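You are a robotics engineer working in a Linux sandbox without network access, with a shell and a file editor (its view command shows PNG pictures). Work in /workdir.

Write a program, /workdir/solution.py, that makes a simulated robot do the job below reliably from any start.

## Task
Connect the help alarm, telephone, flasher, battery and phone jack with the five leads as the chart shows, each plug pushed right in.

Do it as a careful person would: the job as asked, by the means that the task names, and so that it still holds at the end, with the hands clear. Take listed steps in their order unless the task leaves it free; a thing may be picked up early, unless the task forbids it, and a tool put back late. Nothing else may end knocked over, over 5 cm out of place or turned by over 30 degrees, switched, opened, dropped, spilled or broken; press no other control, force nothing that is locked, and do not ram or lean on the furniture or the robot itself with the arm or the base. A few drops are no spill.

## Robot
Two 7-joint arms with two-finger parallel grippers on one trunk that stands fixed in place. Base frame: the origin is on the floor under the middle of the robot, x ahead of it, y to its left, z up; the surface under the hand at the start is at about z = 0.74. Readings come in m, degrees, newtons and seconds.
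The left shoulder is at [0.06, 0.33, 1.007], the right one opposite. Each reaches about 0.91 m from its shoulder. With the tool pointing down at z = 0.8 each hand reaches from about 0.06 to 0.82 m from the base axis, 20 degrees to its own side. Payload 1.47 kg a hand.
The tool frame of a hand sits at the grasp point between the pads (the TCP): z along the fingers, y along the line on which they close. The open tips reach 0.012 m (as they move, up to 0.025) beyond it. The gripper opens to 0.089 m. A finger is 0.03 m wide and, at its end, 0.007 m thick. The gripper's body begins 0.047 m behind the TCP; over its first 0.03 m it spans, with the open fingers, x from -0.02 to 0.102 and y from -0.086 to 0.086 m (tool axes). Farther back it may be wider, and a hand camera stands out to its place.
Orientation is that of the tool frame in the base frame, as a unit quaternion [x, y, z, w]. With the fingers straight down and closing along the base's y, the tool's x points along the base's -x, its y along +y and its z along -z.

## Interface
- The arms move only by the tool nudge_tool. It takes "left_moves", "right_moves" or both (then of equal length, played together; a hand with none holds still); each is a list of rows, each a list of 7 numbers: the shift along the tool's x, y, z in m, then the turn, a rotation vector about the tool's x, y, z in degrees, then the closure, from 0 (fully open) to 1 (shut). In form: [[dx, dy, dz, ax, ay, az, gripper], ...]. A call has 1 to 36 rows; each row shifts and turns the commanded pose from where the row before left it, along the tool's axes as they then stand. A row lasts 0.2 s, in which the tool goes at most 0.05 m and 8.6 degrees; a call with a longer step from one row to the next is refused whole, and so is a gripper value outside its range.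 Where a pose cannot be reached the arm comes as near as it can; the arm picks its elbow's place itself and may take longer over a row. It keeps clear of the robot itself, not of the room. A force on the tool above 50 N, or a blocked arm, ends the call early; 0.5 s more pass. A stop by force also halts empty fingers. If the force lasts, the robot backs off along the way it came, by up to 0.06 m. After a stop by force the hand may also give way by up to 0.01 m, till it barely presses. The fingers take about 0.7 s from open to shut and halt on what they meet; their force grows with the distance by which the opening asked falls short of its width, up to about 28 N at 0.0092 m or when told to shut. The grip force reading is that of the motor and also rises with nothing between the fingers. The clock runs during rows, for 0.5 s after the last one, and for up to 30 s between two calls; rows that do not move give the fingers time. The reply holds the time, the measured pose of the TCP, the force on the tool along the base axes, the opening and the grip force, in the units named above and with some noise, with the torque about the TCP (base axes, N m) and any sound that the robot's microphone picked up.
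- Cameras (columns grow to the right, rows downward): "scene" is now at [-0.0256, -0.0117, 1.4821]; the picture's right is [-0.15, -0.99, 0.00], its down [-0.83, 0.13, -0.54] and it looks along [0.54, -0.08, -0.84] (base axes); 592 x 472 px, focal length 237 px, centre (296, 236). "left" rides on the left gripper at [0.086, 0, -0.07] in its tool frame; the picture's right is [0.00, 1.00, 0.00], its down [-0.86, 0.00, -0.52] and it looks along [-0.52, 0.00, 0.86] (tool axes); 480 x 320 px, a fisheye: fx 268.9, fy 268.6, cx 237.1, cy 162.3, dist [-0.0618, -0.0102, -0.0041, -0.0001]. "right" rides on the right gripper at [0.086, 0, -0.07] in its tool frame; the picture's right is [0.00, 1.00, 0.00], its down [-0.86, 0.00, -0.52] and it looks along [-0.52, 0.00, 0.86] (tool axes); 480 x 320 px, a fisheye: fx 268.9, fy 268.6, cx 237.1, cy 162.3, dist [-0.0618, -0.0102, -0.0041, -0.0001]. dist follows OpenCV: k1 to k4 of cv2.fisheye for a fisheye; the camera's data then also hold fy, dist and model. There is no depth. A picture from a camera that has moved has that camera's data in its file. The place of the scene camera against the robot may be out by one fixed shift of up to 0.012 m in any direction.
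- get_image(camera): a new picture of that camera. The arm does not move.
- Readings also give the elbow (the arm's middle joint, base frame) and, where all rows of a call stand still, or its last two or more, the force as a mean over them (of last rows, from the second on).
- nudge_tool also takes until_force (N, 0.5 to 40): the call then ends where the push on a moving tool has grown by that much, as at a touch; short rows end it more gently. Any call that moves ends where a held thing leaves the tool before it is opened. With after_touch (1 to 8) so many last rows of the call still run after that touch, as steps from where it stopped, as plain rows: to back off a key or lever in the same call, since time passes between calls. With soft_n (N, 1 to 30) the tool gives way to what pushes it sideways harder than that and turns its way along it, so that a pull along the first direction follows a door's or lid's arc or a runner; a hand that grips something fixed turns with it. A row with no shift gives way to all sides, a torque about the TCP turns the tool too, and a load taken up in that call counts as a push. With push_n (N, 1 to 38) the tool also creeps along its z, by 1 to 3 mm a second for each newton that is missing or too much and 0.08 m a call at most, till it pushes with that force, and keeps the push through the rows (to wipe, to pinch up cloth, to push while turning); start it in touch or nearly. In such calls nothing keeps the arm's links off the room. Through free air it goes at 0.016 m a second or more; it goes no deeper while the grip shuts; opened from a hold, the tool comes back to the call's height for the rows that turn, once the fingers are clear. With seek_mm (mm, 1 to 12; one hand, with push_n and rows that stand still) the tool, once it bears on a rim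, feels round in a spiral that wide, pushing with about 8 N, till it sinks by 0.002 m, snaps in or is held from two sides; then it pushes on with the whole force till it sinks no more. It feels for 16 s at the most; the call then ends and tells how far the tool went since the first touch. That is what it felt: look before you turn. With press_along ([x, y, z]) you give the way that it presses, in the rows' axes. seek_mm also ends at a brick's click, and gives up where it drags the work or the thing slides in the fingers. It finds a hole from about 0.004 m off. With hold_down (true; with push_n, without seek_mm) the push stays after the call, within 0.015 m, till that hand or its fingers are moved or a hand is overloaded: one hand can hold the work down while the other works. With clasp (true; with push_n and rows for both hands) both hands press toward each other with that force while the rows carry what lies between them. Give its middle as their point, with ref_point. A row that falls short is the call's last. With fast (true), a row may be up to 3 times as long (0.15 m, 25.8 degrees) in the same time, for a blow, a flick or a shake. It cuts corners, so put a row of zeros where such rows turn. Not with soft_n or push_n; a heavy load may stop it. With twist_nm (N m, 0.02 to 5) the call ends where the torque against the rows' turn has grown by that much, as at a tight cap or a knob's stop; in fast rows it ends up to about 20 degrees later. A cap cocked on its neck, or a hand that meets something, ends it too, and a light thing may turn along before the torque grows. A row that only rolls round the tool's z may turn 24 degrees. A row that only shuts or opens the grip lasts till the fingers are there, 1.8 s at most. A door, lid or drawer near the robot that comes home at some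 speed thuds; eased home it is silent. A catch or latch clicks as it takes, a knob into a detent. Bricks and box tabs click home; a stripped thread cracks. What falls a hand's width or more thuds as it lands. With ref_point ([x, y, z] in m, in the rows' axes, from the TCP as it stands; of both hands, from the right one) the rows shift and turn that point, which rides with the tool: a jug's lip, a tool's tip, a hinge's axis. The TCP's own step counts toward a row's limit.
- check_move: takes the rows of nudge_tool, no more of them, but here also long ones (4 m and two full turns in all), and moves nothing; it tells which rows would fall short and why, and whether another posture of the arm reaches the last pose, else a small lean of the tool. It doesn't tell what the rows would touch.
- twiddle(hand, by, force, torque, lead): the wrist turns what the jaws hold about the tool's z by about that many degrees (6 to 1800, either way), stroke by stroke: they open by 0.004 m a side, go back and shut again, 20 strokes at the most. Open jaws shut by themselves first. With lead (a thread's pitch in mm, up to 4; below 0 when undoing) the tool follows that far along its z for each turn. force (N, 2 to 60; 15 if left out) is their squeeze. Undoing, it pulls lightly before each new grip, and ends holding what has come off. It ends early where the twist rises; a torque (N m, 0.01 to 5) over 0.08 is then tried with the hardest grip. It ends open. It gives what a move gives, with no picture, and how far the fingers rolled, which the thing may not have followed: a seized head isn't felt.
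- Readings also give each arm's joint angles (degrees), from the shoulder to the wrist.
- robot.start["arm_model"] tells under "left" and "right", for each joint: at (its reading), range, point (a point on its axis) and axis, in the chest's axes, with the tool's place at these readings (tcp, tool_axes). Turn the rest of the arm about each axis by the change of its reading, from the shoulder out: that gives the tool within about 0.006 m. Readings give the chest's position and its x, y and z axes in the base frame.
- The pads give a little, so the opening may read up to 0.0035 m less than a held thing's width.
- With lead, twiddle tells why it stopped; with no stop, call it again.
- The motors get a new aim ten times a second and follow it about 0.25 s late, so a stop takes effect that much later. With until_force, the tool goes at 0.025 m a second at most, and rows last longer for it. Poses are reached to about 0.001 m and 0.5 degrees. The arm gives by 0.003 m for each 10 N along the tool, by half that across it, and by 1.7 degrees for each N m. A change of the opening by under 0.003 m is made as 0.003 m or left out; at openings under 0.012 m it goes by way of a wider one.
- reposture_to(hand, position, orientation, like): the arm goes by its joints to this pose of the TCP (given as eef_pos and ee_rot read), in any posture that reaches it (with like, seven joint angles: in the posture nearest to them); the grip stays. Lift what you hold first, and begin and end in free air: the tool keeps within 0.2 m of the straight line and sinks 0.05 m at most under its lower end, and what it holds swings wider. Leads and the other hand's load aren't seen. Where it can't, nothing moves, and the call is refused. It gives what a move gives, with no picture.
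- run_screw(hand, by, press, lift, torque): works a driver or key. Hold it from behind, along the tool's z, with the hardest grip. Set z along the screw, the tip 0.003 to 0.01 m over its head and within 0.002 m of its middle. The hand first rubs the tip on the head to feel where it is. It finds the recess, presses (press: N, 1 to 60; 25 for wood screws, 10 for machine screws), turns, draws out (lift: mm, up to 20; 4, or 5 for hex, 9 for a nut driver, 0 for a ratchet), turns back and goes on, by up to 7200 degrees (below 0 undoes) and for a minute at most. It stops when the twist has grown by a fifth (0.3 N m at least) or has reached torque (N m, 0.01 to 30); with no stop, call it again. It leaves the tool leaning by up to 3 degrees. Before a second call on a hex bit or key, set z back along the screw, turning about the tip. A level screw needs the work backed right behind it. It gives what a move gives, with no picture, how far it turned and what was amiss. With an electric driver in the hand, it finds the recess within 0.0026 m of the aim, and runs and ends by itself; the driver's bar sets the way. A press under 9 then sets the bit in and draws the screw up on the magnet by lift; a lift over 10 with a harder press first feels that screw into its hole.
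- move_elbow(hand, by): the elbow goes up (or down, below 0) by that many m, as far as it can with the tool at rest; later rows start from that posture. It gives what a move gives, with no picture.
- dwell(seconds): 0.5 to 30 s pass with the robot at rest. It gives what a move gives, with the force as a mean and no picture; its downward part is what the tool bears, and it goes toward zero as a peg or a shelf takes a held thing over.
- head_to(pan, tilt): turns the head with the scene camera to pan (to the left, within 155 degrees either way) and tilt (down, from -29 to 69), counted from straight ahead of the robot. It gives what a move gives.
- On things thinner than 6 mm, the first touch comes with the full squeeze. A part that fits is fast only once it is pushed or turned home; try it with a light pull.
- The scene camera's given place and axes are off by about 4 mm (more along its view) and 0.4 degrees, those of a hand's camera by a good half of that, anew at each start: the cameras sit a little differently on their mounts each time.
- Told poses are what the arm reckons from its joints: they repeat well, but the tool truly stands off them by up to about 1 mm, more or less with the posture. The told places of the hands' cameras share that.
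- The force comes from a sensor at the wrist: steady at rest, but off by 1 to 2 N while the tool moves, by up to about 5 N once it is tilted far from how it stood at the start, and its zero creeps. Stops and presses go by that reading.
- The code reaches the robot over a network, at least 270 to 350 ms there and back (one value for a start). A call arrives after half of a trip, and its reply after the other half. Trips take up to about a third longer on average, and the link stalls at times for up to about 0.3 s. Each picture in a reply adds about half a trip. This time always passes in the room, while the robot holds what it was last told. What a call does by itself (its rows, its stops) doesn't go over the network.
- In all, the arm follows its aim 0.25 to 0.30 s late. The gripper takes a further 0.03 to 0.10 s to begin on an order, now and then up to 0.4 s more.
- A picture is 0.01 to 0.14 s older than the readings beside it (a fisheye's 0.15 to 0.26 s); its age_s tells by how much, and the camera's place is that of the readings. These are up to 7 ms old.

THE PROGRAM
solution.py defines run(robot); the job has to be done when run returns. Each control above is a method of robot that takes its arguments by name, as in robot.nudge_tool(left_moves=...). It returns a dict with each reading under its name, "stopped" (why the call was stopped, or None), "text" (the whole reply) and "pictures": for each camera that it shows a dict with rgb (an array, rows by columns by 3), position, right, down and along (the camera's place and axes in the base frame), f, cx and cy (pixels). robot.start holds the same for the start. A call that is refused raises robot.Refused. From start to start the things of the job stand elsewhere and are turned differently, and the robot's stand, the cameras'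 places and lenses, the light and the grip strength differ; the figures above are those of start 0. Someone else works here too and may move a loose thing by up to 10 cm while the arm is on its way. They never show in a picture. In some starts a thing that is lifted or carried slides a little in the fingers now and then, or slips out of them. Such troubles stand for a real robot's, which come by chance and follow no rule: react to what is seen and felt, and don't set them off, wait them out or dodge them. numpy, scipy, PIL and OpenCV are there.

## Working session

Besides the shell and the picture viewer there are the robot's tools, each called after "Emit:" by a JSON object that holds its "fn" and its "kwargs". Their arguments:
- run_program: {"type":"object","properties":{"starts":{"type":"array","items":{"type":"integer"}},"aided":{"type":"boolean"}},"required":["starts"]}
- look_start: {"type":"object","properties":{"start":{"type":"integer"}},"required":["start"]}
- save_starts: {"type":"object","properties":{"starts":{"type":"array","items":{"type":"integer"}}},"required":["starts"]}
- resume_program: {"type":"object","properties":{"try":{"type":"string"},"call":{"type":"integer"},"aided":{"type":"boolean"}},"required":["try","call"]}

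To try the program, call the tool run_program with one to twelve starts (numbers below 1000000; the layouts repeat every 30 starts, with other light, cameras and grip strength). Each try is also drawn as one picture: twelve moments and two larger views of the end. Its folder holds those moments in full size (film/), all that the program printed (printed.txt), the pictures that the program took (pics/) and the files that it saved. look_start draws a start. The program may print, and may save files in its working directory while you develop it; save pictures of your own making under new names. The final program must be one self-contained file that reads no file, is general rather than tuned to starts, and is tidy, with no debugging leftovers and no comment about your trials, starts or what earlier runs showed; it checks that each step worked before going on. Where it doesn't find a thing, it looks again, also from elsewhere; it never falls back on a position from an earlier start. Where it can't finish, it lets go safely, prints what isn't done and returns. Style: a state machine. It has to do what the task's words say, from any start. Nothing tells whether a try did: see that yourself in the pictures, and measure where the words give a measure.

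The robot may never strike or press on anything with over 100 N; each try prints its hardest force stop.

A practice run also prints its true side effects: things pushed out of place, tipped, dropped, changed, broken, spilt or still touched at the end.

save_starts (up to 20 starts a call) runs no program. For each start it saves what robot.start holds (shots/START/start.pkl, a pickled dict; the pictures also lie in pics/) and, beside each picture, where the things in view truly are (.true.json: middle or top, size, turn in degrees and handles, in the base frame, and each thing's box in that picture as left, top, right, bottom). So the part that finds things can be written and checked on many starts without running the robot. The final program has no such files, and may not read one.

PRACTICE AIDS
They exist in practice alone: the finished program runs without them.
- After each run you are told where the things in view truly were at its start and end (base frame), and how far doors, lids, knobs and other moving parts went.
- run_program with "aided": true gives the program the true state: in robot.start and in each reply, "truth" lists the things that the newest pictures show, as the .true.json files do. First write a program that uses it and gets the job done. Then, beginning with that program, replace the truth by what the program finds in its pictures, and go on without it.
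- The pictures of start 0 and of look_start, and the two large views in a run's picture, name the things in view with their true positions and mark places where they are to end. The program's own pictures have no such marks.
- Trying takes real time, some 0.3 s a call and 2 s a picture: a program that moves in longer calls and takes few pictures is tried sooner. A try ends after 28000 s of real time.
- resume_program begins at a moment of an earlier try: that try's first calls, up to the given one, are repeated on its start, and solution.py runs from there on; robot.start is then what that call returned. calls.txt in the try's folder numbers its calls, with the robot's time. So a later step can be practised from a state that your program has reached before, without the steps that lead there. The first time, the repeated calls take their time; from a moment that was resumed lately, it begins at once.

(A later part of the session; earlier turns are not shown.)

Emit:
{"fn": "run_program", "kwargs": {"starts": [218,181,162,164,173,152,177,178,153,159,169,176]}}

```text
start 218: the program ran to its end; ended at 1058 s after 472 calls; force stops 0; side effects: none; picture: runs/031_start218/film.png
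truly, at the start (base frame, m): grey lead middle [0.365, 0.136, 0.743]; grey plug middle [0.473, 0.213, 0.746], turned -77.0 degrees; grey plug middle [0.496, 0.115, 0.746], turned -77.0 degrees; blue lead middle [0.291, 0.328, 0.743]; blue plug middle [0.422, 0.344, 0.746], turned -105.0 degrees; blue plug middle [0.396, 0.247, 0.746], turned -105.0 degrees; yellow lead middle [0.44, -0.256, 0.743]; yellow plug middle [0.572, -0.242, 0.746], turned -106.0 degrees; yellow plug middle [0.544, -0.338, 0.746], turned -106.0 degrees; red lead middle [0.425, -0.022, 0.743]; red plug middle [0.532, 0.053, 0.746], turned -78.0 degrees; red plug middle [0.553, -0.045, 0.746], turned -78.0 degrees; black lead middle [0.372, -0.178, 0.744]; black plug middle [0.481, -0.105, 0.746], turned -79.0 degrees; black plug middle [0.5, -0.203, 0.747], turned -80.0 degrees; backup power pack middle [0.7, -0.144, 0.784], turned -80.0 degrees
truly, at the end (base frame, m): grey lead middle [0.438, 0.238, 0.757]; grey plug middle [0.512, 0.391, 0.776], turned -79.0 degrees; grey plug middle [0.568, 0.122, 0.776], turned -79.0 degrees; blue lead middle [0.454, 0.14, 0.756]; blue plug middle [0.558, 0.253, 0.776], turned -79.0 degrees; blue plug middle [0.578, 0.072, 0.776], turned -79.0 degrees; yellow lead middle [0.519, -0.158, 0.761]; yellow plug middle [0.589, 0.02, 0.776], turned -78.0 degrees; yellow plug middle [0.633, -0.29, 0.776], turned -80.0 degrees; red lead middle [0.483, -0.105, 0.757]; red plug middle [0.597, -0.031, 0.776], turned -79.0 degrees; red plug middle [0.603, -0.133, 0.776], turned -80.0 degrees; black lead middle [0.526, -0.235, 0.76]; black plug middle [0.613, -0.188, 0.776], turned -80.0 degrees; black plug middle [0.64, -0.345, 0.776], turned -81.0 degrees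; backup power pack middle [0.7, -0.144, 0.784], turned -80.0 degrees
home 10 calls 473 real 2532

start 181: the program ran to its end; ended at 1555 s after 648 calls; force stops 0; side effects: none; picture: runs/031_start181/film.png
truly, at the start (base frame, m): grey lead middle [0.355, 0.109, 0.743]; grey plug middle [0.462, 0.187, 0.746], turned -76.0 degrees; grey plug middle [0.486, 0.09, 0.746], turned -76.0 degrees; blue lead middle [0.255, 0.284, 0.742]; blue plug middle [0.37, 0.348, 0.746], turned -83.0 degrees; blue plug middle [0.382, 0.249, 0.746], turned -83.0 degrees; yellow lead middle [0.377, -0.396, 0.743]; yellow plug middle [0.468, -0.3, 0.746], turned -66.0 degrees; yellow plug middle [0.509, -0.391, 0.746], turned -66.0 degrees; red lead middle [0.371, -0.042, 0.743]; red plug middle [0.47, 0.043, 0.746], turned -72.0 degrees; red plug middle [0.501, -0.052, 0.746], turned -72.0 degrees; black lead middle [0.39, -0.217, 0.743]; black plug middle [0.502, -0.15, 0.746], turned -82.0 degrees; black plug middle [0.517, -0.249, 0.746], turned -82.0 degrees; big button telephone middle [0.597, 0.238, 0.795], turned -77.0 degrees
truly, at the end (base frame, m): grey lead middle [0.415, 0.229, 0.758]; grey plug middle [0.494, 0.385, 0.776], turned -81.0 degrees; grey plug middle [0.536, 0.098, 0.776], turned -84.0 degrees; blue lead middle [0.412, 0.11, 0.756]; blue plug middle [0.513, 0.219, 0.776], turned -78.0 degrees; blue plug middle [0.542, 0.046, 0.776], turned -84.0 degrees; yellow lead middle [0.479, -0.178, 0.762]; yellow plug middle [0.549, -0.006, 0.776], turned -82.0 degrees; yellow plug middle [0.597, -0.3, 0.776], turned -81.0 degrees; red lead middle [0.442, -0.12, 0.755]; red plug middle [0.552, -0.057, 0.776], turned -83.0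 degrees; red plug middle [0.566, -0.152, 0.776], turned -79.0 degrees; black lead middle [0.483, -0.255, 0.759]; black plug middle [0.577, -0.206, 0.776], turned -79.0 degrees; black plug middle [0.602, -0.355, 0.777], turned -82.0 degrees; big button telephone middle [0.597, 0.238, 0.795], turned -77.0 degrees
90 PICK: the fingers do not hold the black plug alone (0.0158 m)
108 PICK: the fingers do not hold the black plug alone (0.0166 m)
502 CARRY: the left hand did not get where it was sent (stopped in row 3 (
519 LAND: something lies beside the grey plug
534 LAND: something lies beside the grey plug
home 10 calls 649 real 3715

start 162: the program ran to its end; ended at 1381 s after 554 calls; force stops 0; side effects: none; picture: runs/031_start162/film.png
truly, at the start (base frame, m): grey lead middle [0.502, 0.165, 0.744]; grey plug middle [0.633, 0.183, 0.746], turned -104.0 degrees; grey plug middle [0.608, 0.086, 0.746], turned -104.0 degrees; blue lead middle [0.533, 0.346, 0.743]; blue plug middle [0.66, 0.384, 0.746], turned -95.0 degrees; blue plug middle [0.651, 0.285, 0.746], turned -95.0 degrees; yellow lead middle [0.359, -0.214, 0.743]; yellow plug middle [0.486, -0.174, 0.747], turned -92.0 degrees; yellow plug middle [0.476, -0.272, 0.746], turned -95.0 degrees; red lead middle [0.505, 0.088, 0.743]; red plug middle [0.626, 0.136, 0.746], turned -91.0 degrees; red plug middle [0.625, 0.036, 0.746], turned -91.0 degrees; black lead middle [0.46, -0.178, 0.743]; black plug middle [0.564, -0.099, 0.746], turned -76.0 degrees; black plug middle [0.589, -0.196, 0.746], turned -76.0 degrees; backup power pack middle [0.731, -0.218, 0.784], turned -98.0 degrees
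truly, at the end (base frame, m): grey lead middle [0.66, 0.186, 0.77]; grey plug middle [0.768, 0.345, 0.776], turned -104.0 degrees; grey plug middle [0.697, 0.072, 0.776], turned -105.0 degrees; blue lead middle [0.586, 0.136, 0.756]; blue plug middle [0.718, 0.206, 0.776], turned -96.0 degrees; blue plug middle [0.684, 0.022, 0.776], turned -105.0 degrees; yellow lead middle [0.543, -0.167, 0.756]; yellow plug middle [0.671, -0.029, 0.776], turned -104.0 degrees; yellow plug middle [0.594, -0.325, 0.776], turned -105.0 degrees; red lead middle [0.598, -0.04, 0.76]; red plug middle [0.656, -0.078, 0.776], turned -107.0 degrees; red plug middle [0.643, -0.176, 0.776], turned -100.0 degrees; black lead middle [0.513, -0.246, 0.757]; black plug middle [0.635, -0.232, 0.776], turned -99.0 degrees; black plug middle [0.578, -0.379, 0.776], turned -105.0 degrees; big button telephone middle [0.804, 0.196, 0.795], turned -97.0 degrees
261 LAND: something lies beside the grey plug
home 10 calls 555 real 3481

start 164: the program ran to its end; ended at 2650 s after 1196 calls; force stops 0; side effects: none; picture: runs/031_start164/film.png
truly, at the start (base frame, m): grey lead middle [0.309, 0.096, 0.743]; grey plug middle [0.435, 0.136, 0.746], turned -94.0 degrees; grey plug middle [0.427, 0.036, 0.746], turned -94.0 degrees; blue lead middle [0.337, 0.296, 0.743]; blue plug middle [0.453, 0.359, 0.746], turned -84.0 degrees; blue plug middle [0.464, 0.259, 0.746], turned -84.0 degrees; yellow lead middle [0.294, -0.361, 0.74]; yellow plug middle [0.415, -0.306, 0.746], turned -87.0 degrees; yellow plug middle [0.419, -0.404, 0.746], turned -87.0 degrees; red lead middle [0.406, -0.028, 0.743]; red plug middle [0.527, 0.033, 0.746], turned -91.0 degrees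; red plug middle [0.525, -0.067, 0.746], turned -91.0 degrees; black lead middle [0.299, -0.18, 0.741]; black plug middle [0.417, -0.124, 0.746], turned -87.0 degrees; black plug middle [0.422, -0.223, 0.746], turned -87.0 degrees; big button telephone middle [0.638, 0.208, 0.795], turned -84.0 degrees
truly, at the end (base frame, m): grey lead middle [0.475, 0.188, 0.758]; grey plug middle [0.542, 0.353, 0.776], turned -86.0 degrees; grey plug middle [0.597, 0.079, 0.776], turned -92.0 degrees; blue lead middle [0.46, 0.129, 0.757]; blue plug middle [0.552, 0.199, 0.776], turned -84.0 degrees; blue plug middle [0.594, 0.028, 0.776], turned -95.0 degrees; yellow lead middle [0.494, -0.178, 0.759]; yellow plug middle [0.592, -0.025, 0.776], turned -92.0 degrees; yellow plug middle [0.58, -0.338, 0.776], turned -88.0 degrees; red lead middle [0.47, -0.149, 0.754]; red plug middle [0.587, -0.076, 0.776], turned -92.0 degrees; red plug middle [0.582, -0.177, 0.775], turned -92.0 degrees; black lead middle [0.478, -0.28, 0.757]; black plug middle [0.58, -0.233, 0.777], turned -97.0 degrees; black plug middle [0.581, -0.394, 0.776], turned -88.0 degrees; big button telephone middle [0.638, 0.208, 0.795], turned -84.0 degrees
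263 PICK: the black plug does not lie right in the fingers
358 BACK_OFF: the black plug did not find its socket
459 BACK_OFF: the black plug did not find its socket
487 PICK: the black plug does not lie right in the fingers
563 BACK_OFF: the black plug did not find its socket
862 BACK_OFF: the black plug did not find its socket
988 BACK_OFF: the black plug did not find its socket
1003 CHOOSE: no way is seen for the black plug
1119 BACK_OFF: the black plug did not find its socket
home 10 calls 1197 real 7657

start 173: the program ran to its end; ended at 1025 s after 440 calls; force stops 0; side effects: none; picture: runs/031_start173/film.png
truly, at the start (base frame, m): grey lead middle [0.317, 0.114, 0.744]; grey plug middle [0.438, 0.17, 0.746], turned -87.0 degrees; grey plug middle [0.442, 0.07, 0.746], turned -88.0 degrees; blue lead middle [0.319, 0.289, 0.743]; blue plug middle [0.445, 0.33, 0.746], turned -94.0 degrees; blue plug middle [0.438, 0.23, 0.746], turned -94.0 degrees; yellow lead middle [0.344, -0.444, 0.743]; yellow plug middle [0.418, -0.334, 0.746], turned -56.0 degrees; yellow plug middle [0.474, -0.416, 0.746], turned -56.0 degrees; red lead middle [0.346, 0.036, 0.743]; red plug middle [0.456, 0.106, 0.746], turned -80.0 degrees; red plug middle [0.474, 0.008, 0.746], turned -80.0 degrees; black lead middle [0.268, -0.143, 0.743]; black plug middle [0.397, -0.125, 0.746], turned -104.0 degrees; black plug middle [0.372, -0.222, 0.746], turned -104.0 degrees; backup power pack middle [0.586, -0.233, 0.784], turned -87.0 degrees
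truly, at the end (base frame, m): grey lead middle [0.461, 0.152, 0.768]; grey plug middle [0.539, 0.329, 0.776], turned -94.0 degrees; grey plug middle [0.52, 0.047, 0.776], turned -93.0 degrees; blue lead middle [0.41, 0.095, 0.758]; blue plug middle [0.538, 0.171, 0.776], turned -91.0 degrees; blue plug middle [0.517, -0.004, 0.776], turned -94.0 degrees; yellow lead middle [0.408, -0.203, 0.754]; yellow plug middle [0.514, -0.056, 0.776], turned -93.0 degrees; yellow plug middle [0.493, -0.361, 0.776], turned -94.0 degrees; red lead middle [0.433, -0.083, 0.761]; red plug middle [0.509, -0.107, 0.776], turned -95.0 degrees; red plug middle [0.491, -0.209, 0.776], turned -88.0 degrees; black lead middle [0.412, -0.385, 0.768]; black plug middle [0.494, -0.266, 0.776], turned -86.0 degrees; black plug middle [0.487, -0.417, 0.776], turned -93.0 degrees; backup power pack middle [0.586, -0.233, 0.784], turned -87.0 degrees
home 10 calls 441 real 2555

start 152: the program ran to its end; ended at 947 s after 414 calls; force stops 0; side effects: none; picture: runs/031_start152/film.png
truly, at the start (base frame, m): grey lead middle [0.311, 0.195, 0.744]; grey plug middle [0.402, 0.286, 0.746], turned -65.0 degrees; grey plug middle [0.446, 0.197, 0.746], turned -68.0 degrees; blue lead middle [0.255, 0.454, 0.743]; blue plug middle [0.387, 0.459, 0.746], turned -110.0 degrees; blue plug middle [0.352, 0.365, 0.746], turned -110.0 degrees; yellow lead middle [0.266, -0.247, 0.742]; yellow plug middle [0.362, -0.155, 0.746], turned -68.0 degrees; yellow plug middle [0.399, -0.247, 0.746], turned -68.0 degrees; red lead middle [0.298, 0.124, 0.743]; red plug middle [0.43, 0.128, 0.747], turned -108.0 degrees; red plug middle [0.393, 0.035, 0.746], turned -111.0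 degrees; black lead middle [0.301, -0.06, 0.743]; black plug middle [0.422, -0.01, 0.746], turned -90.0 degrees; black plug middle [0.422, -0.11, 0.746], turned -90.0 degrees; big button telephone middle [0.553, 0.357, 0.795], turned -83.0 degrees
truly, at the end (base frame, m): grey lead middle [0.423, 0.311, 0.77]; grey plug middle [0.477, 0.497, 0.776], turned -86.0 degrees; grey plug middle [0.498, 0.215, 0.776], turned -85.0 degrees; blue lead middle [0.368, 0.241, 0.757]; blue plug middle [0.467, 0.345, 0.776], turned -83.0 degrees; blue plug middle [0.501, 0.164, 0.776], turned -86.0 degrees; yellow lead middle [0.421, -0.047, 0.757]; yellow plug middle [0.506, 0.112, 0.776], turned -85.0 degrees; yellow plug middle [0.527, -0.193, 0.776], turned -86.0 degrees; red lead middle [0.434, 0.076, 0.759]; red plug middle [0.507, 0.061, 0.776], turned -88.0 degrees; red plug middle [0.517, -0.037, 0.776], turned -81.0 degrees; black lead middle [0.411, -0.178, 0.757]; black plug middle [0.527, -0.093, 0.776], turned -80.0 degrees; black plug middle [0.529, -0.249, 0.776], turned -86.0 degrees; big button telephone middle [0.553, 0.357, 0.795], turned -83.0 degrees
home 10 calls 415 real 2315

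start 177: the program ran to its end; ended at 1361 s after 591 calls; force stops 0; side effects: none; picture: runs/031_start177/film.png
truly, at the start (base frame, m): grey lead middle [0.375, 0.29, 0.744]; grey plug middle [0.468, 0.374, 0.746], turned -68.0 degrees; grey plug middle [0.514, 0.286, 0.746], turned -75.0 degrees; blue lead middle [0.262, 0.515, 0.743]; blue plug middle [0.394, 0.512, 0.746], turned -113.0 degrees; blue plug middle [0.355, 0.42, 0.746], turned -113.0 degrees; yellow lead middle [0.349, -0.138, 0.741]; yellow plug middle [0.419, -0.026, 0.746], turned -54.0 degrees; yellow plug middle [0.477, -0.106, 0.746], turned -54.0 degrees; red lead middle [0.365, 0.212, 0.743]; red plug middle [0.442, 0.316, 0.746], turned -59.0 degrees; red plug middle [0.495, 0.231, 0.747], turned -59.0 degrees; black lead middle [0.393, 0.156, 0.744]; black plug middle [0.524, 0.167, 0.746], turned -107.0 degrees; black plug middle [0.492, 0.073, 0.746], turned -107.0 degrees; backup power pack middle [0.693, 0.025, 0.784], turned -83.0 degrees
truly, at the end (base frame, m): grey lead middle [0.459, 0.37, 0.769]; grey plug middle [0.473, 0.563, 0.776], turned -77.0 degrees; grey plug middle [0.556, 0.283, 0.776], turned -71.0 degrees; blue lead middle [0.427, 0.296, 0.757]; blue plug middle [0.505, 0.421, 0.776], turned -77.0 degrees; blue plug middle [0.571, 0.234, 0.776], turned -73.0 degrees; yellow lead middle [0.509, 0.017, 0.757]; yellow plug middle [0.588, 0.185, 0.776], turned -72.0 degrees; yellow plug middle [0.624, -0.112, 0.776], turned -78.0 degrees; red lead middle [0.511, 0.142, 0.76]; red plug middle [0.601, 0.135, 0.776], turned -74.0 degrees; red plug middle [0.599, 0.04, 0.776], turned -83.0 degrees; black lead middle [0.504, -0.106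, 0.756]; black plug middle [0.606, -0.015, 0.776], turned -82.0 degrees; black plug middle [0.634, -0.167, 0.776], turned -78.0 degrees; big button telephone middle [0.589, 0.44, 0.795], turned -77.0 degrees
138 PICK: the fingers do not hold the red plug alone (0.0057 m)
158 PICK: the red plug is not between the fingers
179 PICK: the black plug does not lie right in the fingers
204 PICK: the black plug does not lie right in the fingers
227 LAND: something lies beside the red plug
home 10 calls 592 real 3434

start 178: the program ran to its end; ended at 3645 s after 1444 calls; force stops 0; side effects: none; picture: runs/031_start178/film.png
truly, at the start (base frame, m): grey lead middle [0.452, 0.128, 0.743]; grey plug middle [0.567, 0.196, 0.746], turned -81.0 degrees; grey plug middle [0.579, 0.095, 0.747], turned -76.0 degrees; blue lead middle [0.436, 0.25, 0.743]; blue plug middle [0.527, 0.345, 0.746], turned -65.0 degrees; blue plug middle [0.57, 0.255, 0.746], turned -66.0 degrees; yellow lead middle [0.603, -0.281, 0.743]; yellow plug middle [0.735, -0.267, 0.746], turned -106.0 degrees; yellow plug middle [0.708, -0.363, 0.746], turned -106.0 degrees; red lead middle [0.504, 0.025, 0.743]; red plug middle [0.628, 0.071, 0.746], turned -93.0 degrees; red plug middle [0.622, -0.031, 0.746], turned -94.0 degrees; black lead middle [0.508, -0.041, 0.744]; black plug middle [0.626, 0.015, 0.746], turned -87.0 degrees; black plug middle [0.632, -0.085, 0.746], turned -87.0 degrees; big button telephone middle [0.72, 0.274, 0.795], turned -78.0 degrees
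truly, at the end (base frame, m): grey lead middle [0.535, 0.24, 0.756]; grey plug middle [0.605, 0.398, 0.776], turned -78.0 degrees; grey plug middle [0.665, 0.127, 0.776], turned -80.0 degrees; blue lead middle [0.542, 0.139, 0.757]; blue plug middle [0.635, 0.256, 0.776], turned -78.0 degrees; blue plug middle [0.676, 0.076, 0.776], turned -79.0 degrees; yellow lead middle [0.628, -0.128, 0.758]; yellow plug middle [0.687, 0.024, 0.776], turned -78.0 degrees; yellow plug middle [0.75, -0.279, 0.776], turned -78.0 degrees; red lead middle [0.59, -0.109, 0.752]; red plug middle [0.695, -0.027, 0.776], turned -78.0 degrees; red plug middle [0.704, -0.12, 0.775], turned -75.0 degrees; black lead middle [0.597, -0.152, 0.756]; black plug middle [0.717, -0.173, 0.775], turned -79.0 degrees; black plug middle [0.695, -0.12, 0.748], turned -66.0 degrees; backup power pack middle [0.802, -0.125, 0.784], turned -76.0 degrees
312 PICK: the black plug is not between the fingers
432 PICK: the red plug does not lie right in the fingers
698 CARRY: the right hand did not get where it was sent (stopped in row 1 
714 HOVER: the black plug is not where it was seen
748 CARRY: the right hand did not get where it was sent (stopped in row 2 
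785 CARRY: the right hand did not get where it was sent (stopped in row 1 
814 CARRY: the right hand did not get where it was sent (stopped in row 3 
844 CARRY: the left hand did not get where it was sent (stopped in row 7 (
863 LAND: something lies beside the black plug
881 CARRY: the right hand did not get where it was sent (stopped in row 2 
902 CARRY: the right hand did not get where it was sent (stopped in row 2 
931 CARRY: the right hand did not get where it was sent (stopped in row 1 
964 HOVER: the black plug is not where it was seen
997 CHOOSE: no way is seen for the black plug
1002 HOVER: the black plug is not where it was seen
1031 HOVER: the black plug is not where it was seen
1061 HOVER: the black plug is not where it was seen
1099 HOVER: the black plug is not where it was seen
1189 HOVER: the black plug is not where it was seen
1297 LAND: something lies beside the black plug
1327 HOVER: the black plug is not where it was seen
1390 LAND: something lies beside the black plug
1412 HOVER: the black plug is not where it was seen
1437 CHOOSE: no way is seen for the black plug
1445 not done: the black lead is not in POWER of the flasher
home 9 calls 1445 real 8264

start 153: the program ran to its end; ended at 917 s after 406 calls; force stops 0; side effects: none; picture: runs/031_start153/film.png
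truly, at the start (base frame, m): grey lead middle [0.486, 0.185, 0.743]; grey plug middle [0.615, 0.213, 0.746], turned -100.0 degrees; grey plug middle [0.598, 0.114, 0.746], turned -100.0 degrees; blue lead middle [0.54, 0.335, 0.743]; blue plug middle [0.671, 0.358, 0.746], turned -102.0 degrees; blue plug middle [0.65, 0.261, 0.746], turned -102.0 degrees; yellow lead middle [0.309, -0.196, 0.74]; yellow plug middle [0.441, -0.204, 0.746], turned -115.0 degrees; yellow plug middle [0.399, -0.293, 0.746], turned -115.0 degrees; red lead middle [0.492, 0.043, 0.743]; red plug middle [0.62, 0.068, 0.746], turned -102.0 degrees; red plug middle [0.6, -0.03, 0.746], turned -101.0 degrees; black lead middle [0.391, -0.037, 0.743]; black plug middle [0.522, -0.043, 0.746], turned -109.0 degrees; black plug middle [0.479, -0.132, 0.746], turned -116.0 degrees
truly, at the end (base frame, m): grey lead middle [0.609, 0.264, 0.758]; grey plug middle [0.74, 0.38, 0.776], turned -103.0 degrees; grey plug middle [0.677, 0.105, 0.776], turned -103.0 degrees; blue lead middle [0.579, 0.18, 0.756]; blue plug middle [0.714, 0.236, 0.776], turned -106.0 degrees; blue plug middle [0.666, 0.054, 0.776], turned -104.0 degrees; yellow lead middle [0.526, -0.125, 0.76]; yellow plug middle [0.655, 0.003, 0.776], turned -102.0 degrees; yellow plug middle [0.586, -0.295, 0.776], turned -103.0 degrees; red lead middle [0.518, -0.078, 0.755]; red plug middle [0.641, -0.047, 0.776], turned -103.0 degrees; red plug middle [0.63, -0.142, 0.776], turned -99.0 degrees; black lead middle [0.483, -0.244, 0.757]; black plug middle [0.621, -0.197, 0.776], turned -99.0 degrees; black plug middle [0.572, -0.349, 0.776], turned -103.0 degrees; big button telephone middle [0.797, 0.213, 0.795], turned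 -106.0 degrees
home 10 calls 407 real 2231

start 159: the program ran to its end; ended at 1155 s after 476 calls; force stops 0; side effects: none; picture: runs/031_start159/film.png
truly, at the start (base frame, m): grey lead middle [0.418, 0.135, 0.742]; grey plug middle [0.531, 0.133, 0.747], turned -120.0 degrees; grey plug middle [0.531, 0.049, 0.747], turned -115.0 degrees; blue lead middle [0.472, 0.369, 0.742]; blue plug middle [0.604, 0.377, 0.746], turned -109.0 degrees; blue plug middle [0.572, 0.282, 0.746], turned -109.0 degrees; yellow lead middle [0.379, -0.204, 0.742]; yellow plug middle [0.487, -0.134, 0.746], turned -82.0 degrees; yellow plug middle [0.511, -0.221, 0.746], turned -75.0 degrees; red lead middle [0.491, 0.129, 0.743]; red plug middle [0.608, 0.195, 0.746], turned -84.0 degrees; red plug middle [0.614, 0.09, 0.746], turned -84.0 degrees; black lead middle [0.488, -0.06, 0.743]; black plug middle [0.604, -0.001, 0.746], turned -85.0 degrees; black plug middle [0.612, -0.1, 0.746], turned -86.0 degrees; backup power pack middle [0.737, -0.19, 0.784], turned -107.0 degrees
truly, at the end (base frame, m): grey lead middle [0.627, 0.262, 0.756]; grey plug middle [0.74, 0.39, 0.776], turned -99.0 degrees; grey plug middle [0.714, 0.109, 0.776], turned -98.0 degrees; blue lead middle [0.586, 0.157, 0.756]; blue plug middle [0.697, 0.249, 0.776], turned -94.0 degrees; blue plug middle [0.707, 0.057, 0.776], turned -98.0 degrees; yellow lead middle [0.566, -0.122, 0.755]; yellow plug middle [0.701, 0.006, 0.776], turned -97.0 degrees; yellow plug middle [0.618, -0.29, 0.776], turned -101.0 degrees; red lead middle [0.578, -0.027, 0.756]; red plug middle [0.692, -0.045, 0.776], turned -98.0 degrees; red plug middle [0.657, -0.136, 0.776],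 turned -108.0 degrees; black lead middle [0.51, -0.239, 0.756]; black plug middle [0.64, -0.189, 0.776], turned -107.0 degrees; black plug middle [0.606, -0.345, 0.776], turned -101.0 degrees; big button telephone middle [0.784, 0.243, 0.795], turned -94.0 degrees
311 PICK: the left hand did not get where it was sent (stopped in row 6 (l
home 10 calls 477 real 2840

start 169: the program ran to its end; ended at 1097 s after 476 calls; force stops 0; side effects: none; picture: runs/031_start169/film.png
truly, at the start (base frame, m): grey lead middle [0.534, 0.237, 0.743]; grey plug middle [0.665, 0.223, 0.746], turned -119.0 degrees; grey plug middle [0.617, 0.135, 0.746], turned -119.0 degrees; blue lead middle [0.557, 0.382, 0.743]; blue plug middle [0.682, 0.424, 0.746], turned -94.0 degrees; blue plug middle [0.676, 0.325, 0.746], turned -94.0 degrees; yellow lead middle [0.372, -0.097, 0.741]; yellow plug middle [0.501, -0.123, 0.746], turned -123.0 degrees; yellow plug middle [0.448, -0.206, 0.746], turned -123.0 degrees; red lead middle [0.499, 0.087, 0.743]; red plug middle [0.629, 0.078, 0.746], turned -116.0 degrees; red plug middle [0.585, -0.011, 0.746], turned -116.0 degrees; black lead middle [0.461, -0.109, 0.743]; black plug middle [0.591, -0.124, 0.746], turned -119.0 degrees; black plug middle [0.542, -0.211, 0.746], turned -119.0 degrees
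truly, at the end (base frame, m): grey lead middle [0.622, 0.268, 0.756]; grey plug middle [0.76, 0.379, 0.776], turned -104.0 degrees; grey plug middle [0.681, 0.11, 0.776], turned -101.0 degrees; blue lead middle [0.588, 0.177, 0.757]; blue plug middle [0.728, 0.237, 0.776], turned -103.0 degrees; blue plug middle [0.672, 0.058, 0.776], turned -100.0 degrees; yellow lead middle [0.54, -0.128, 0.76]; yellow plug middle [0.663, 0.007, 0.776], turned -99.0 degrees; yellow plug middle [0.608, -0.297, 0.776], turned -103.0 degrees; red lead middle [0.522, -0.064, 0.756]; red plug middle [0.652, -0.044, 0.776], turned -100.0 degrees; red plug middle [0.626, -0.134, 0.776], turned -102.0 degrees; black lead middle [0.489, -0.25, 0.756]; black plug middle [0.615, -0.189, 0.776], turned -101.0 degrees; black plug middle [0.594, -0.351, 0.776], turned -103.0 degrees; backup power pack middle [0.712, -0.18, 0.784], turned -101.0 degrees
home 10 calls 477 real 2586

start 176: the program ran to its end; ended at 1113 s after 504 calls; force stops 0; side effects: none; picture: runs/031_start176/film.png
truly, at the start (base frame, m): grey lead middle [0.261, -0.023, 0.742]; grey plug middle [0.383, 0.026, 0.746], turned -90.0 degrees; grey plug middle [0.383, -0.074, 0.746], turned -90.0 degrees; blue lead middle [0.385, 0.097, 0.743]; blue plug middle [0.509, 0.142, 0.746], turned -92.0 degrees; blue plug middle [0.505, 0.042, 0.746], turned -92.0 degrees; yellow lead middle [0.312, -0.361, 0.744]; yellow plug middle [0.443, -0.372, 0.746], turned -114.0 degrees; yellow plug middle [0.4, -0.462, 0.746], turned -119.0 degrees; red lead middle [0.322, -0.117, 0.743]; red plug middle [0.418, -0.033, 0.746], turned -68.0 degrees; red plug middle [0.454, -0.125, 0.746], turned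 -68.0 degrees; black lead middle [0.254, -0.274, 0.743]; black plug middle [0.344, -0.179, 0.746], turned -65.0 degrees; black plug middle [0.384, -0.27, 0.747], turned -70.0 degrees; backup power pack middle [0.608, -0.285, 0.784], turned -92.0 degrees
truly, at the end (base frame, m): grey lead middle [0.453, 0.141, 0.76]; grey plug middle [0.546, 0.282, 0.776], turned -93.0 degrees; grey plug middle [0.564, -0.001, 0.776], turned -93.0 degrees; blue lead middle [0.438, 0.044, 0.756]; blue plug middle [0.547, 0.132, 0.776], turned -96.0 degrees; blue plug middle [0.561, -0.053, 0.776], turned -94.0 degrees; yellow lead middle [0.436, -0.257, 0.761]; yellow plug middle [0.559, -0.106, 0.776], turned -92.0 degrees; yellow plug middle [0.496, -0.408, 0.776], turned -94.0 degrees; red lead middle [0.418, -0.208, 0.757]; red plug middle [0.555, -0.157, 0.776], turned -92.0 degrees; red plug middle [0.516, -0.254, 0.776], turned -92.0 degrees; black lead middle [0.403, -0.338, 0.76]; black plug middle [0.514, -0.309, 0.776], turned -93.0 degrees; black plug middle [0.489, -0.463, 0.776], turned -95.0 degrees; big button telephone middle [0.633, 0.123, 0.795], turned -96.0 degrees
163 PICK: the black plug does not lie right in the fingers
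home 10 calls 505 real 2790
```

```bash
cd /workdir; ls; ls runs | tail -20; wc -l src/*; OMP_NUM_THREADS=1 python3 sbk.py 31 178 164
```

```text
__pycache__
allfaces.pkl
an1.py
bak
bo.py
build.sh
cal.pkl
cal1.py
cal2.py
cam.py
cl.py
cm1.py
data.py
dry.py
e1.py
e2.py
e3.py
e4.py
ed.py
ev1.py
ev10.py
ev11.py
ev12.py
ev13.py
ev14.py
ev15.py
ev16.py
ev17.py
ev18.py
ev19.py
ev2.py
ev20.py
ev21.py
ev22.py
ev23.py
ev24.py
ev25.py
ev26.py
ev26.txt
ev27.py
ev28.py
ev3.py
ev4.py
ev5.py
ev6.py
ev7.py
ev8.py
ev9.py
ev9b.py
ev9c.py
ev9d.py
exp0.py
exp1.py
f1.pkl
f2.pkl
faces009.pkl
faces012.pkl
fake.py
hem.pkl
hem.py
hh.py
hh2.py
hk.py
hq.py
hv.sh
inh.py
j1.txt
j2.txt
jk.py
jm.py
jm2.py
jm3.py
k2.py
kin.py
lg.py
lib.py
lint.py
low014.pkl
mkres.py
mont.py
mv.py
notes.txt
nt.py
o1.txt
o2.txt
od.py
off.py
p1.py
p2.py
p29.py
p3.py
p30.py
p31.py
p32.py
p33.py
p34.py
p35.py
p36.py
p37.py
p38.py
p39.py
p4.py
pc.py
pic.py
pics
pk.py
pk2.py
pl.py
rel.py
rj.py
runs
sb.py
sb2.pkl
sb2.py
sbk.py
sc.py
shots
sock0.pkl
solution.py
src
st1.py
st10.py
st11.py
st12.py
st2.py
st3.py
st4.py
st5.py
st6.py
st7.py
st8.py
st9.py
start0
tel.py
top.py
tr.py
tt.pkl
tt.py
v
vis1.py
vis2.py
vis3.py
wl.py
zc.py
029_start142
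029_start144
029_start145
029_start149
029_start150
029_start170
029_start188
030_start188
031_start152
031_start153
031_start159
031_start162
031_start164
031_start169
031_start173
031_start176
031_start177
031_start178
031_start181
031_start218
   159 src/a_head.py
   485 src/b_vision.py
   338 src/c_arm.py
   175 src/d_geo.py
   825 src/e_job.py
    56 src/z_debug.py
  2038 total
===== 178
9 red/hel l (0.627 0.071 -4)>(0.595 0.146 3) [0 0 6 0 0 0 36 0 0 92 0 0 20] L0/0.7 G12.8 LAY
41 grey/hel l (0.560 0.139 16)> [59 47 94 48 63 82 131 219 378 166 284 458 356] 45 grey/hel l (0.563 0.141 16)>(0.611 0.104 17) H[[72:53,88:52,60:106,25:150,48:159,00:191,36:186,20:203]] L-72/-0.2 G3.6 LAY
67 red/hel l (0.644 0.116 23)>(0.535 0.148 17) [290 139 473 51 0 0 666 0 0 794 0 0 659] L19/-0.4 G12.8 LAY
93 grey/hel l (0.493 0.151 66)> [195 185 234 166 141 169 247 266 221 259 179 23 273] 97 grey/hel l (0.494 0.155 68)>(0.591 0.119 17) H[[00:15,20:9,88:1,25:62,72:20,60:101,48:175,36:192]] L0/0.3 G14.8 LAY
202 yellow/hel r (0.725 -0.263 -14)>(0.665 -0.177 17) [0 0 0 0 0 0 0 0 0 0 0 0 0] L0/0.3 G12.8 LAY
257 black/fla r (0.635 -0.082 6)>(0.676 -0.229 12) [0 0 0 0 0 0 0 0 0 0 0 0 0] L0/0.2 G12.8 LAY
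280 black/fla r (0.687 -0.231 -23)>(0.581 -0.146 40) [0 0 0 0 0 0 0 0 0 0 0 0 0] L7/0.2 G13.2 LAY
303 black/fla r (0.586 -0.147 46)> [115 65 147 56 99 148 154 192 189 157 109 0 54] L54/-0.2 *312 PICK: the black plug is not betwee
321 black/fla r (0.653 -0.183 10)> [332 312 343 287 259 248 325 342 500 277 410 415 50] 325 black/fla r (0.655 -0.185 7)>(0.645 -0.236 12) H[[25:5,48:0,36:8,60:0,00:30,72:0,88:5,20:222]] L-25/0.0 G8.0 LAY
346 black/fla r (0.650 -0.241 -14)>(0.598 -0.165 41) [0 0 0 0 0 0 20 0 0 70 0 0 49] L0/0.1 G12.8 LAY
366 black/fla r (0.655 -0.173 7)>(0.645 -0.235 12) [175 270 107 378 483 576 61 698 750 34 582 326 0] L-27/0.2 G12.8 LAY
391 red/hel l (0.538 0.064 80)>(0.650 -0.026 17) [180 97 230 41 9 0 344 0 0 333 0 0 274] L26/0.3 G12.8 LAY
419 red/hel r (0.645 -0.011 17)> [245 324 160 381 415 402 98 326 194 65 67 0 78] L54/0.6 G12.8 *432 PICK: the red plug does not lie ri
539 grey/pho l (0.568 0.204 56)>(0.564 0.287 40) [9 0 9 0 0 0 9 0 0 9 0 0 20] L7/0.1 G14.8 LAY
688 black/bat r (0.701 -0.027 20)>(0.586 0.003 13) H[[20:0,00:80,36:164,48:189,60:254,72:317,25:342,88:441]] L-48/-0.6 G3.2 *698 CARRY: the right hand did not get 
710 black/bat r (0.703 -0.033 19)>(0.543 -0.213 13) *714 HOVER: the black plug is not where
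738 black/bat r (0.698 -0.035 16)>(0.582 -0.000 0) H[[20:5,00:107,36:230,60:239,48:208,25:312,72:311,88:409]] L-60/-0.9 G3.2 *748 CARRY: the right hand did not get 
775 black/bat r (0.699 -0.043 12)>(0.567 -0.004 0) H[[00:12,20:3,25:37,36:265,60:281,48:258,72:363,88:429]] L-60/-0.2 G3.2 *785 CARRY: the right hand did not get 
805 black/bat r (0.696 -0.058 -2)>(0.571 -0.001 -1) H[[20:0,00:15,25:29,36:310,48:319,60:365,88:444,72:483]] L-48/1.5 G2.8 *814 CARRY: the right hand did not get  !clinging
829 black/bat r (0.648 -0.057 -14)> [287 287 280 292 270 215 275 136 50 273 17 0 325] 833 black/bat l (0.646 -0.056 -10)>(0.564 0.016 42) H[[20:17,00:28,25:43,88:142,72:274,36:300,60:406,48:426]] L0/0.1 G12.8 *844 CARRY: the left hand did not get w
857 black/fla r (0.708 -0.146 -8)>(0.650 -0.256 41) H[[00:7,20:7,25:13,88:109,36:288,72:374,48:475,60:474]] L-88/4.1 *863 LAND: something lies beside the bl
872 black/fla r (0.702 -0.137 2)>(0.635 -0.258 40) H[[20:7,00:17,25:26,88:59,36:290,72:346,48:385,60:404]] L-88/0.0 G3.2 *881 CARRY: the right hand did not get 
893 black/fla r (0.698 -0.125 18)>(0.631 -0.239 40) H[[20:27,00:56,25:48,88:29,36:186,72:276,60:318,48:334]] L-88/0.7 G3.2 *902 CARRY: the right hand did not get 
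922 black/fla r (0.704 -0.130 1)>(0.636 -0.258 40) H[[20:9,00:22,36:152,48:151,88:69,25:198,60:274,72:271]] L-48/0.1 G3.6 *931 CARRY: the right hand did not get 
960 black/fla r (0.698 -0.137 75)>(0.635 -0.258 40) *964 HOVER: the black plug is not where
*997 CHOOSE: no way is seen for the bla 997 black/bat r (0.480 0.159 79)> *1002 HOVER: the black plug is not where
1027 black/fla r (0.699 -0.122 12)>(0.635 -0.258 40) *1031 HOVER: the black plug is not where
1056 black/bat r (0.521 0.071 -35)> *1061 HOVER: the black plug is not where
1094 black/bat r (0.360 0.026 -92)> *1099 HOVER: the black plug is not where
1132 black/bat r (0.604 0.002 22)> 1137 black/bat l (0.606 0.005 24)>(0.506 0.002 41) H[[72:0,20:26,25:26,88:0,00:25,60:2,48:29,36:163]] L-72/0.0 G3.2 LAY
1184 black/bat r (0.497 0.194 52)> *1189 HOVER: the black plug is not where
1291 black/fla r (0.699 -0.118 20)>(0.644 -0.297 12) H[[20:15,00:117,36:172,60:171,48:169,72:297,25:365,88:261]] L-60/3.0 *1297 LAND: something lies beside the bl
1323 black/fla r (0.694 -0.122 43)>(0.644 -0.297 12) *1327 HOVER: the black plug is not where
1384 black/fla r (0.699 -0.122 31)>(0.686 -0.349 12) H[[20:40,00:218,36:211,60:199,48:180,72:361,25:363,88:348]] L-60/2.8 *1390 LAND: something lies beside the bl
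1408 black/fla r (0.700 -0.118 30)>(0.644 -0.298 12) *1412 HOVER: the black plug is not where
*1437 CHOOSE: no way is seen for the bla
*1445 not done: the black lead is not in
===== 164
9 grey/hel l (0.426 0.035 -5)> [211 154 238 120 89 64 253 93 167 258 124 246 267] 14 grey/hel l (0.427 0.035 -4)>(0.537 0.081 -2) H[[00:20,25:25,88:0,72:8,60:38,20:85,48:114,36:194]] L0/0.9 G15.2 LAY
224 black/bat l (0.408 -0.116 66)>(0.519 -0.229 -17) [69 20 135 3 3 7 213 15 27 267 8 2 245] L13/0.5 G12.7 LAY
250 black/bat r (0.526 -0.215 -4)> [27 1 86 0 0 0 156 0 0 218 0 0 163] L7/0.4 G12.7 *263 PICK: the black plug does not lie 
275 black/bat r (0.482 -0.336 -33)> [0 0 0 0 0 0 0 0 0 0 0 0 11] L-7/0.9 G12.7 BACK_OFF BACK_OFF BACK_OFF BACK_OFF BACK_OFF *358 BACK_OFF: the black plug did not f
373 black/bat r (0.531 -0.132 33)> [0 0 0 0 0 0 0 0 0 0 0 0 0] L0/0.5 G12.7 BACK_OFF BACK_OFF BACK_OFF BACK_OFF BACK_OFF *459 BACK_OFF: the black plug did not f
474 black/bat r (0.421 -0.388 -58)> [118 77 156 42 10 0 188 0 0 199 0 0 212] L26/-0.5 G12.7 *487 PICK: the black plug does not lie 
499 black/bat r (0.487 -0.357 -4)> [0 0 0 0 0 0 2 0 0 17 0 0 55] L7/0.2 G12.7 BACK_OFF BACK_OFF BACK_OFF BACK_OFF BACK_OFF *563 BACK_OFF: the black plug did not f
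578 blue/tel l (0.450 0.360 10)>(0.373 0.299 6) [8 8 8 8 0 0 8 0 0 1 0 0 0] L26/0.1 G14.7 !swing [ 1.  1. -0.   !swing [ 0.  1. -0. - LAY
604 grey/pho l (0.452 0.164 46)> [0 0 1 0 0 0 1 0 0 1 0 0 3] L0/-0.1 G15.2 !swing [-3.  1.  3. - !swing [-0. -0.  0.   *633 the grey plug is in LINE of the ph
769 black/bat r (0.531 -0.138 82)>(0.520 -0.230 26) H[[00:0,20:0,25:36,72:49,60:130,48:257,88:239,36:274]] L0/-0.2 G12.7 LAY
797 black/bat r (0.526 -0.229 20)> [0 0 0 0 0 0 9 0 0 60 0 0 79] L0/0.8 G12.7 BACK_OFF BACK_OFF BACK_OFF BACK_OFF BACK_OFF *862 BACK_OFF: the black plug did not f
877 black/bat r (0.536 -0.133 74)>(0.426 -0.368 -16) [0 0 0 0 0 0 20 0 8 107 0 3 137] L13/0.6 G12.7 LAY
905 black/bat r (0.421 -0.362 -76)> [117 79 156 43 12 0 189 0 0 226 0 0 205] L26/-0.1 G12.7 BACK_OFF BACK_OFF BACK_OFF BACK_OFF BACK_OFF *988 BACK_OFF: the black plug did not f
*1003 CHOOSE: no way is seen for the bla
1009 black/bat r (0.532 -0.148 66)>(0.425 -0.366 -16) H[[20:0,25:24,60:8,00:3,48:29,36:157,72:248,88:254]] L0/0.1 G12.7 LAY
1031 black/bat r (0.417 -0.360 -71)> [152 113 185 76 37 6 202 0 0 252 0 0 220] L34/0.1 G12.7 BACK_OFF BACK_OFF BACK_OFF BACK_OFF BACK_OFF *1119 BACK_OFF: the black plug did not f
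1134 black/bat r (0.532 -0.152 69)>(0.425 -0.367 -16) H[[20:0,00:11,60:73,25:169,72:161,48:174,36:226,88:245]] L-25/1.1 G8.0 LAY
```

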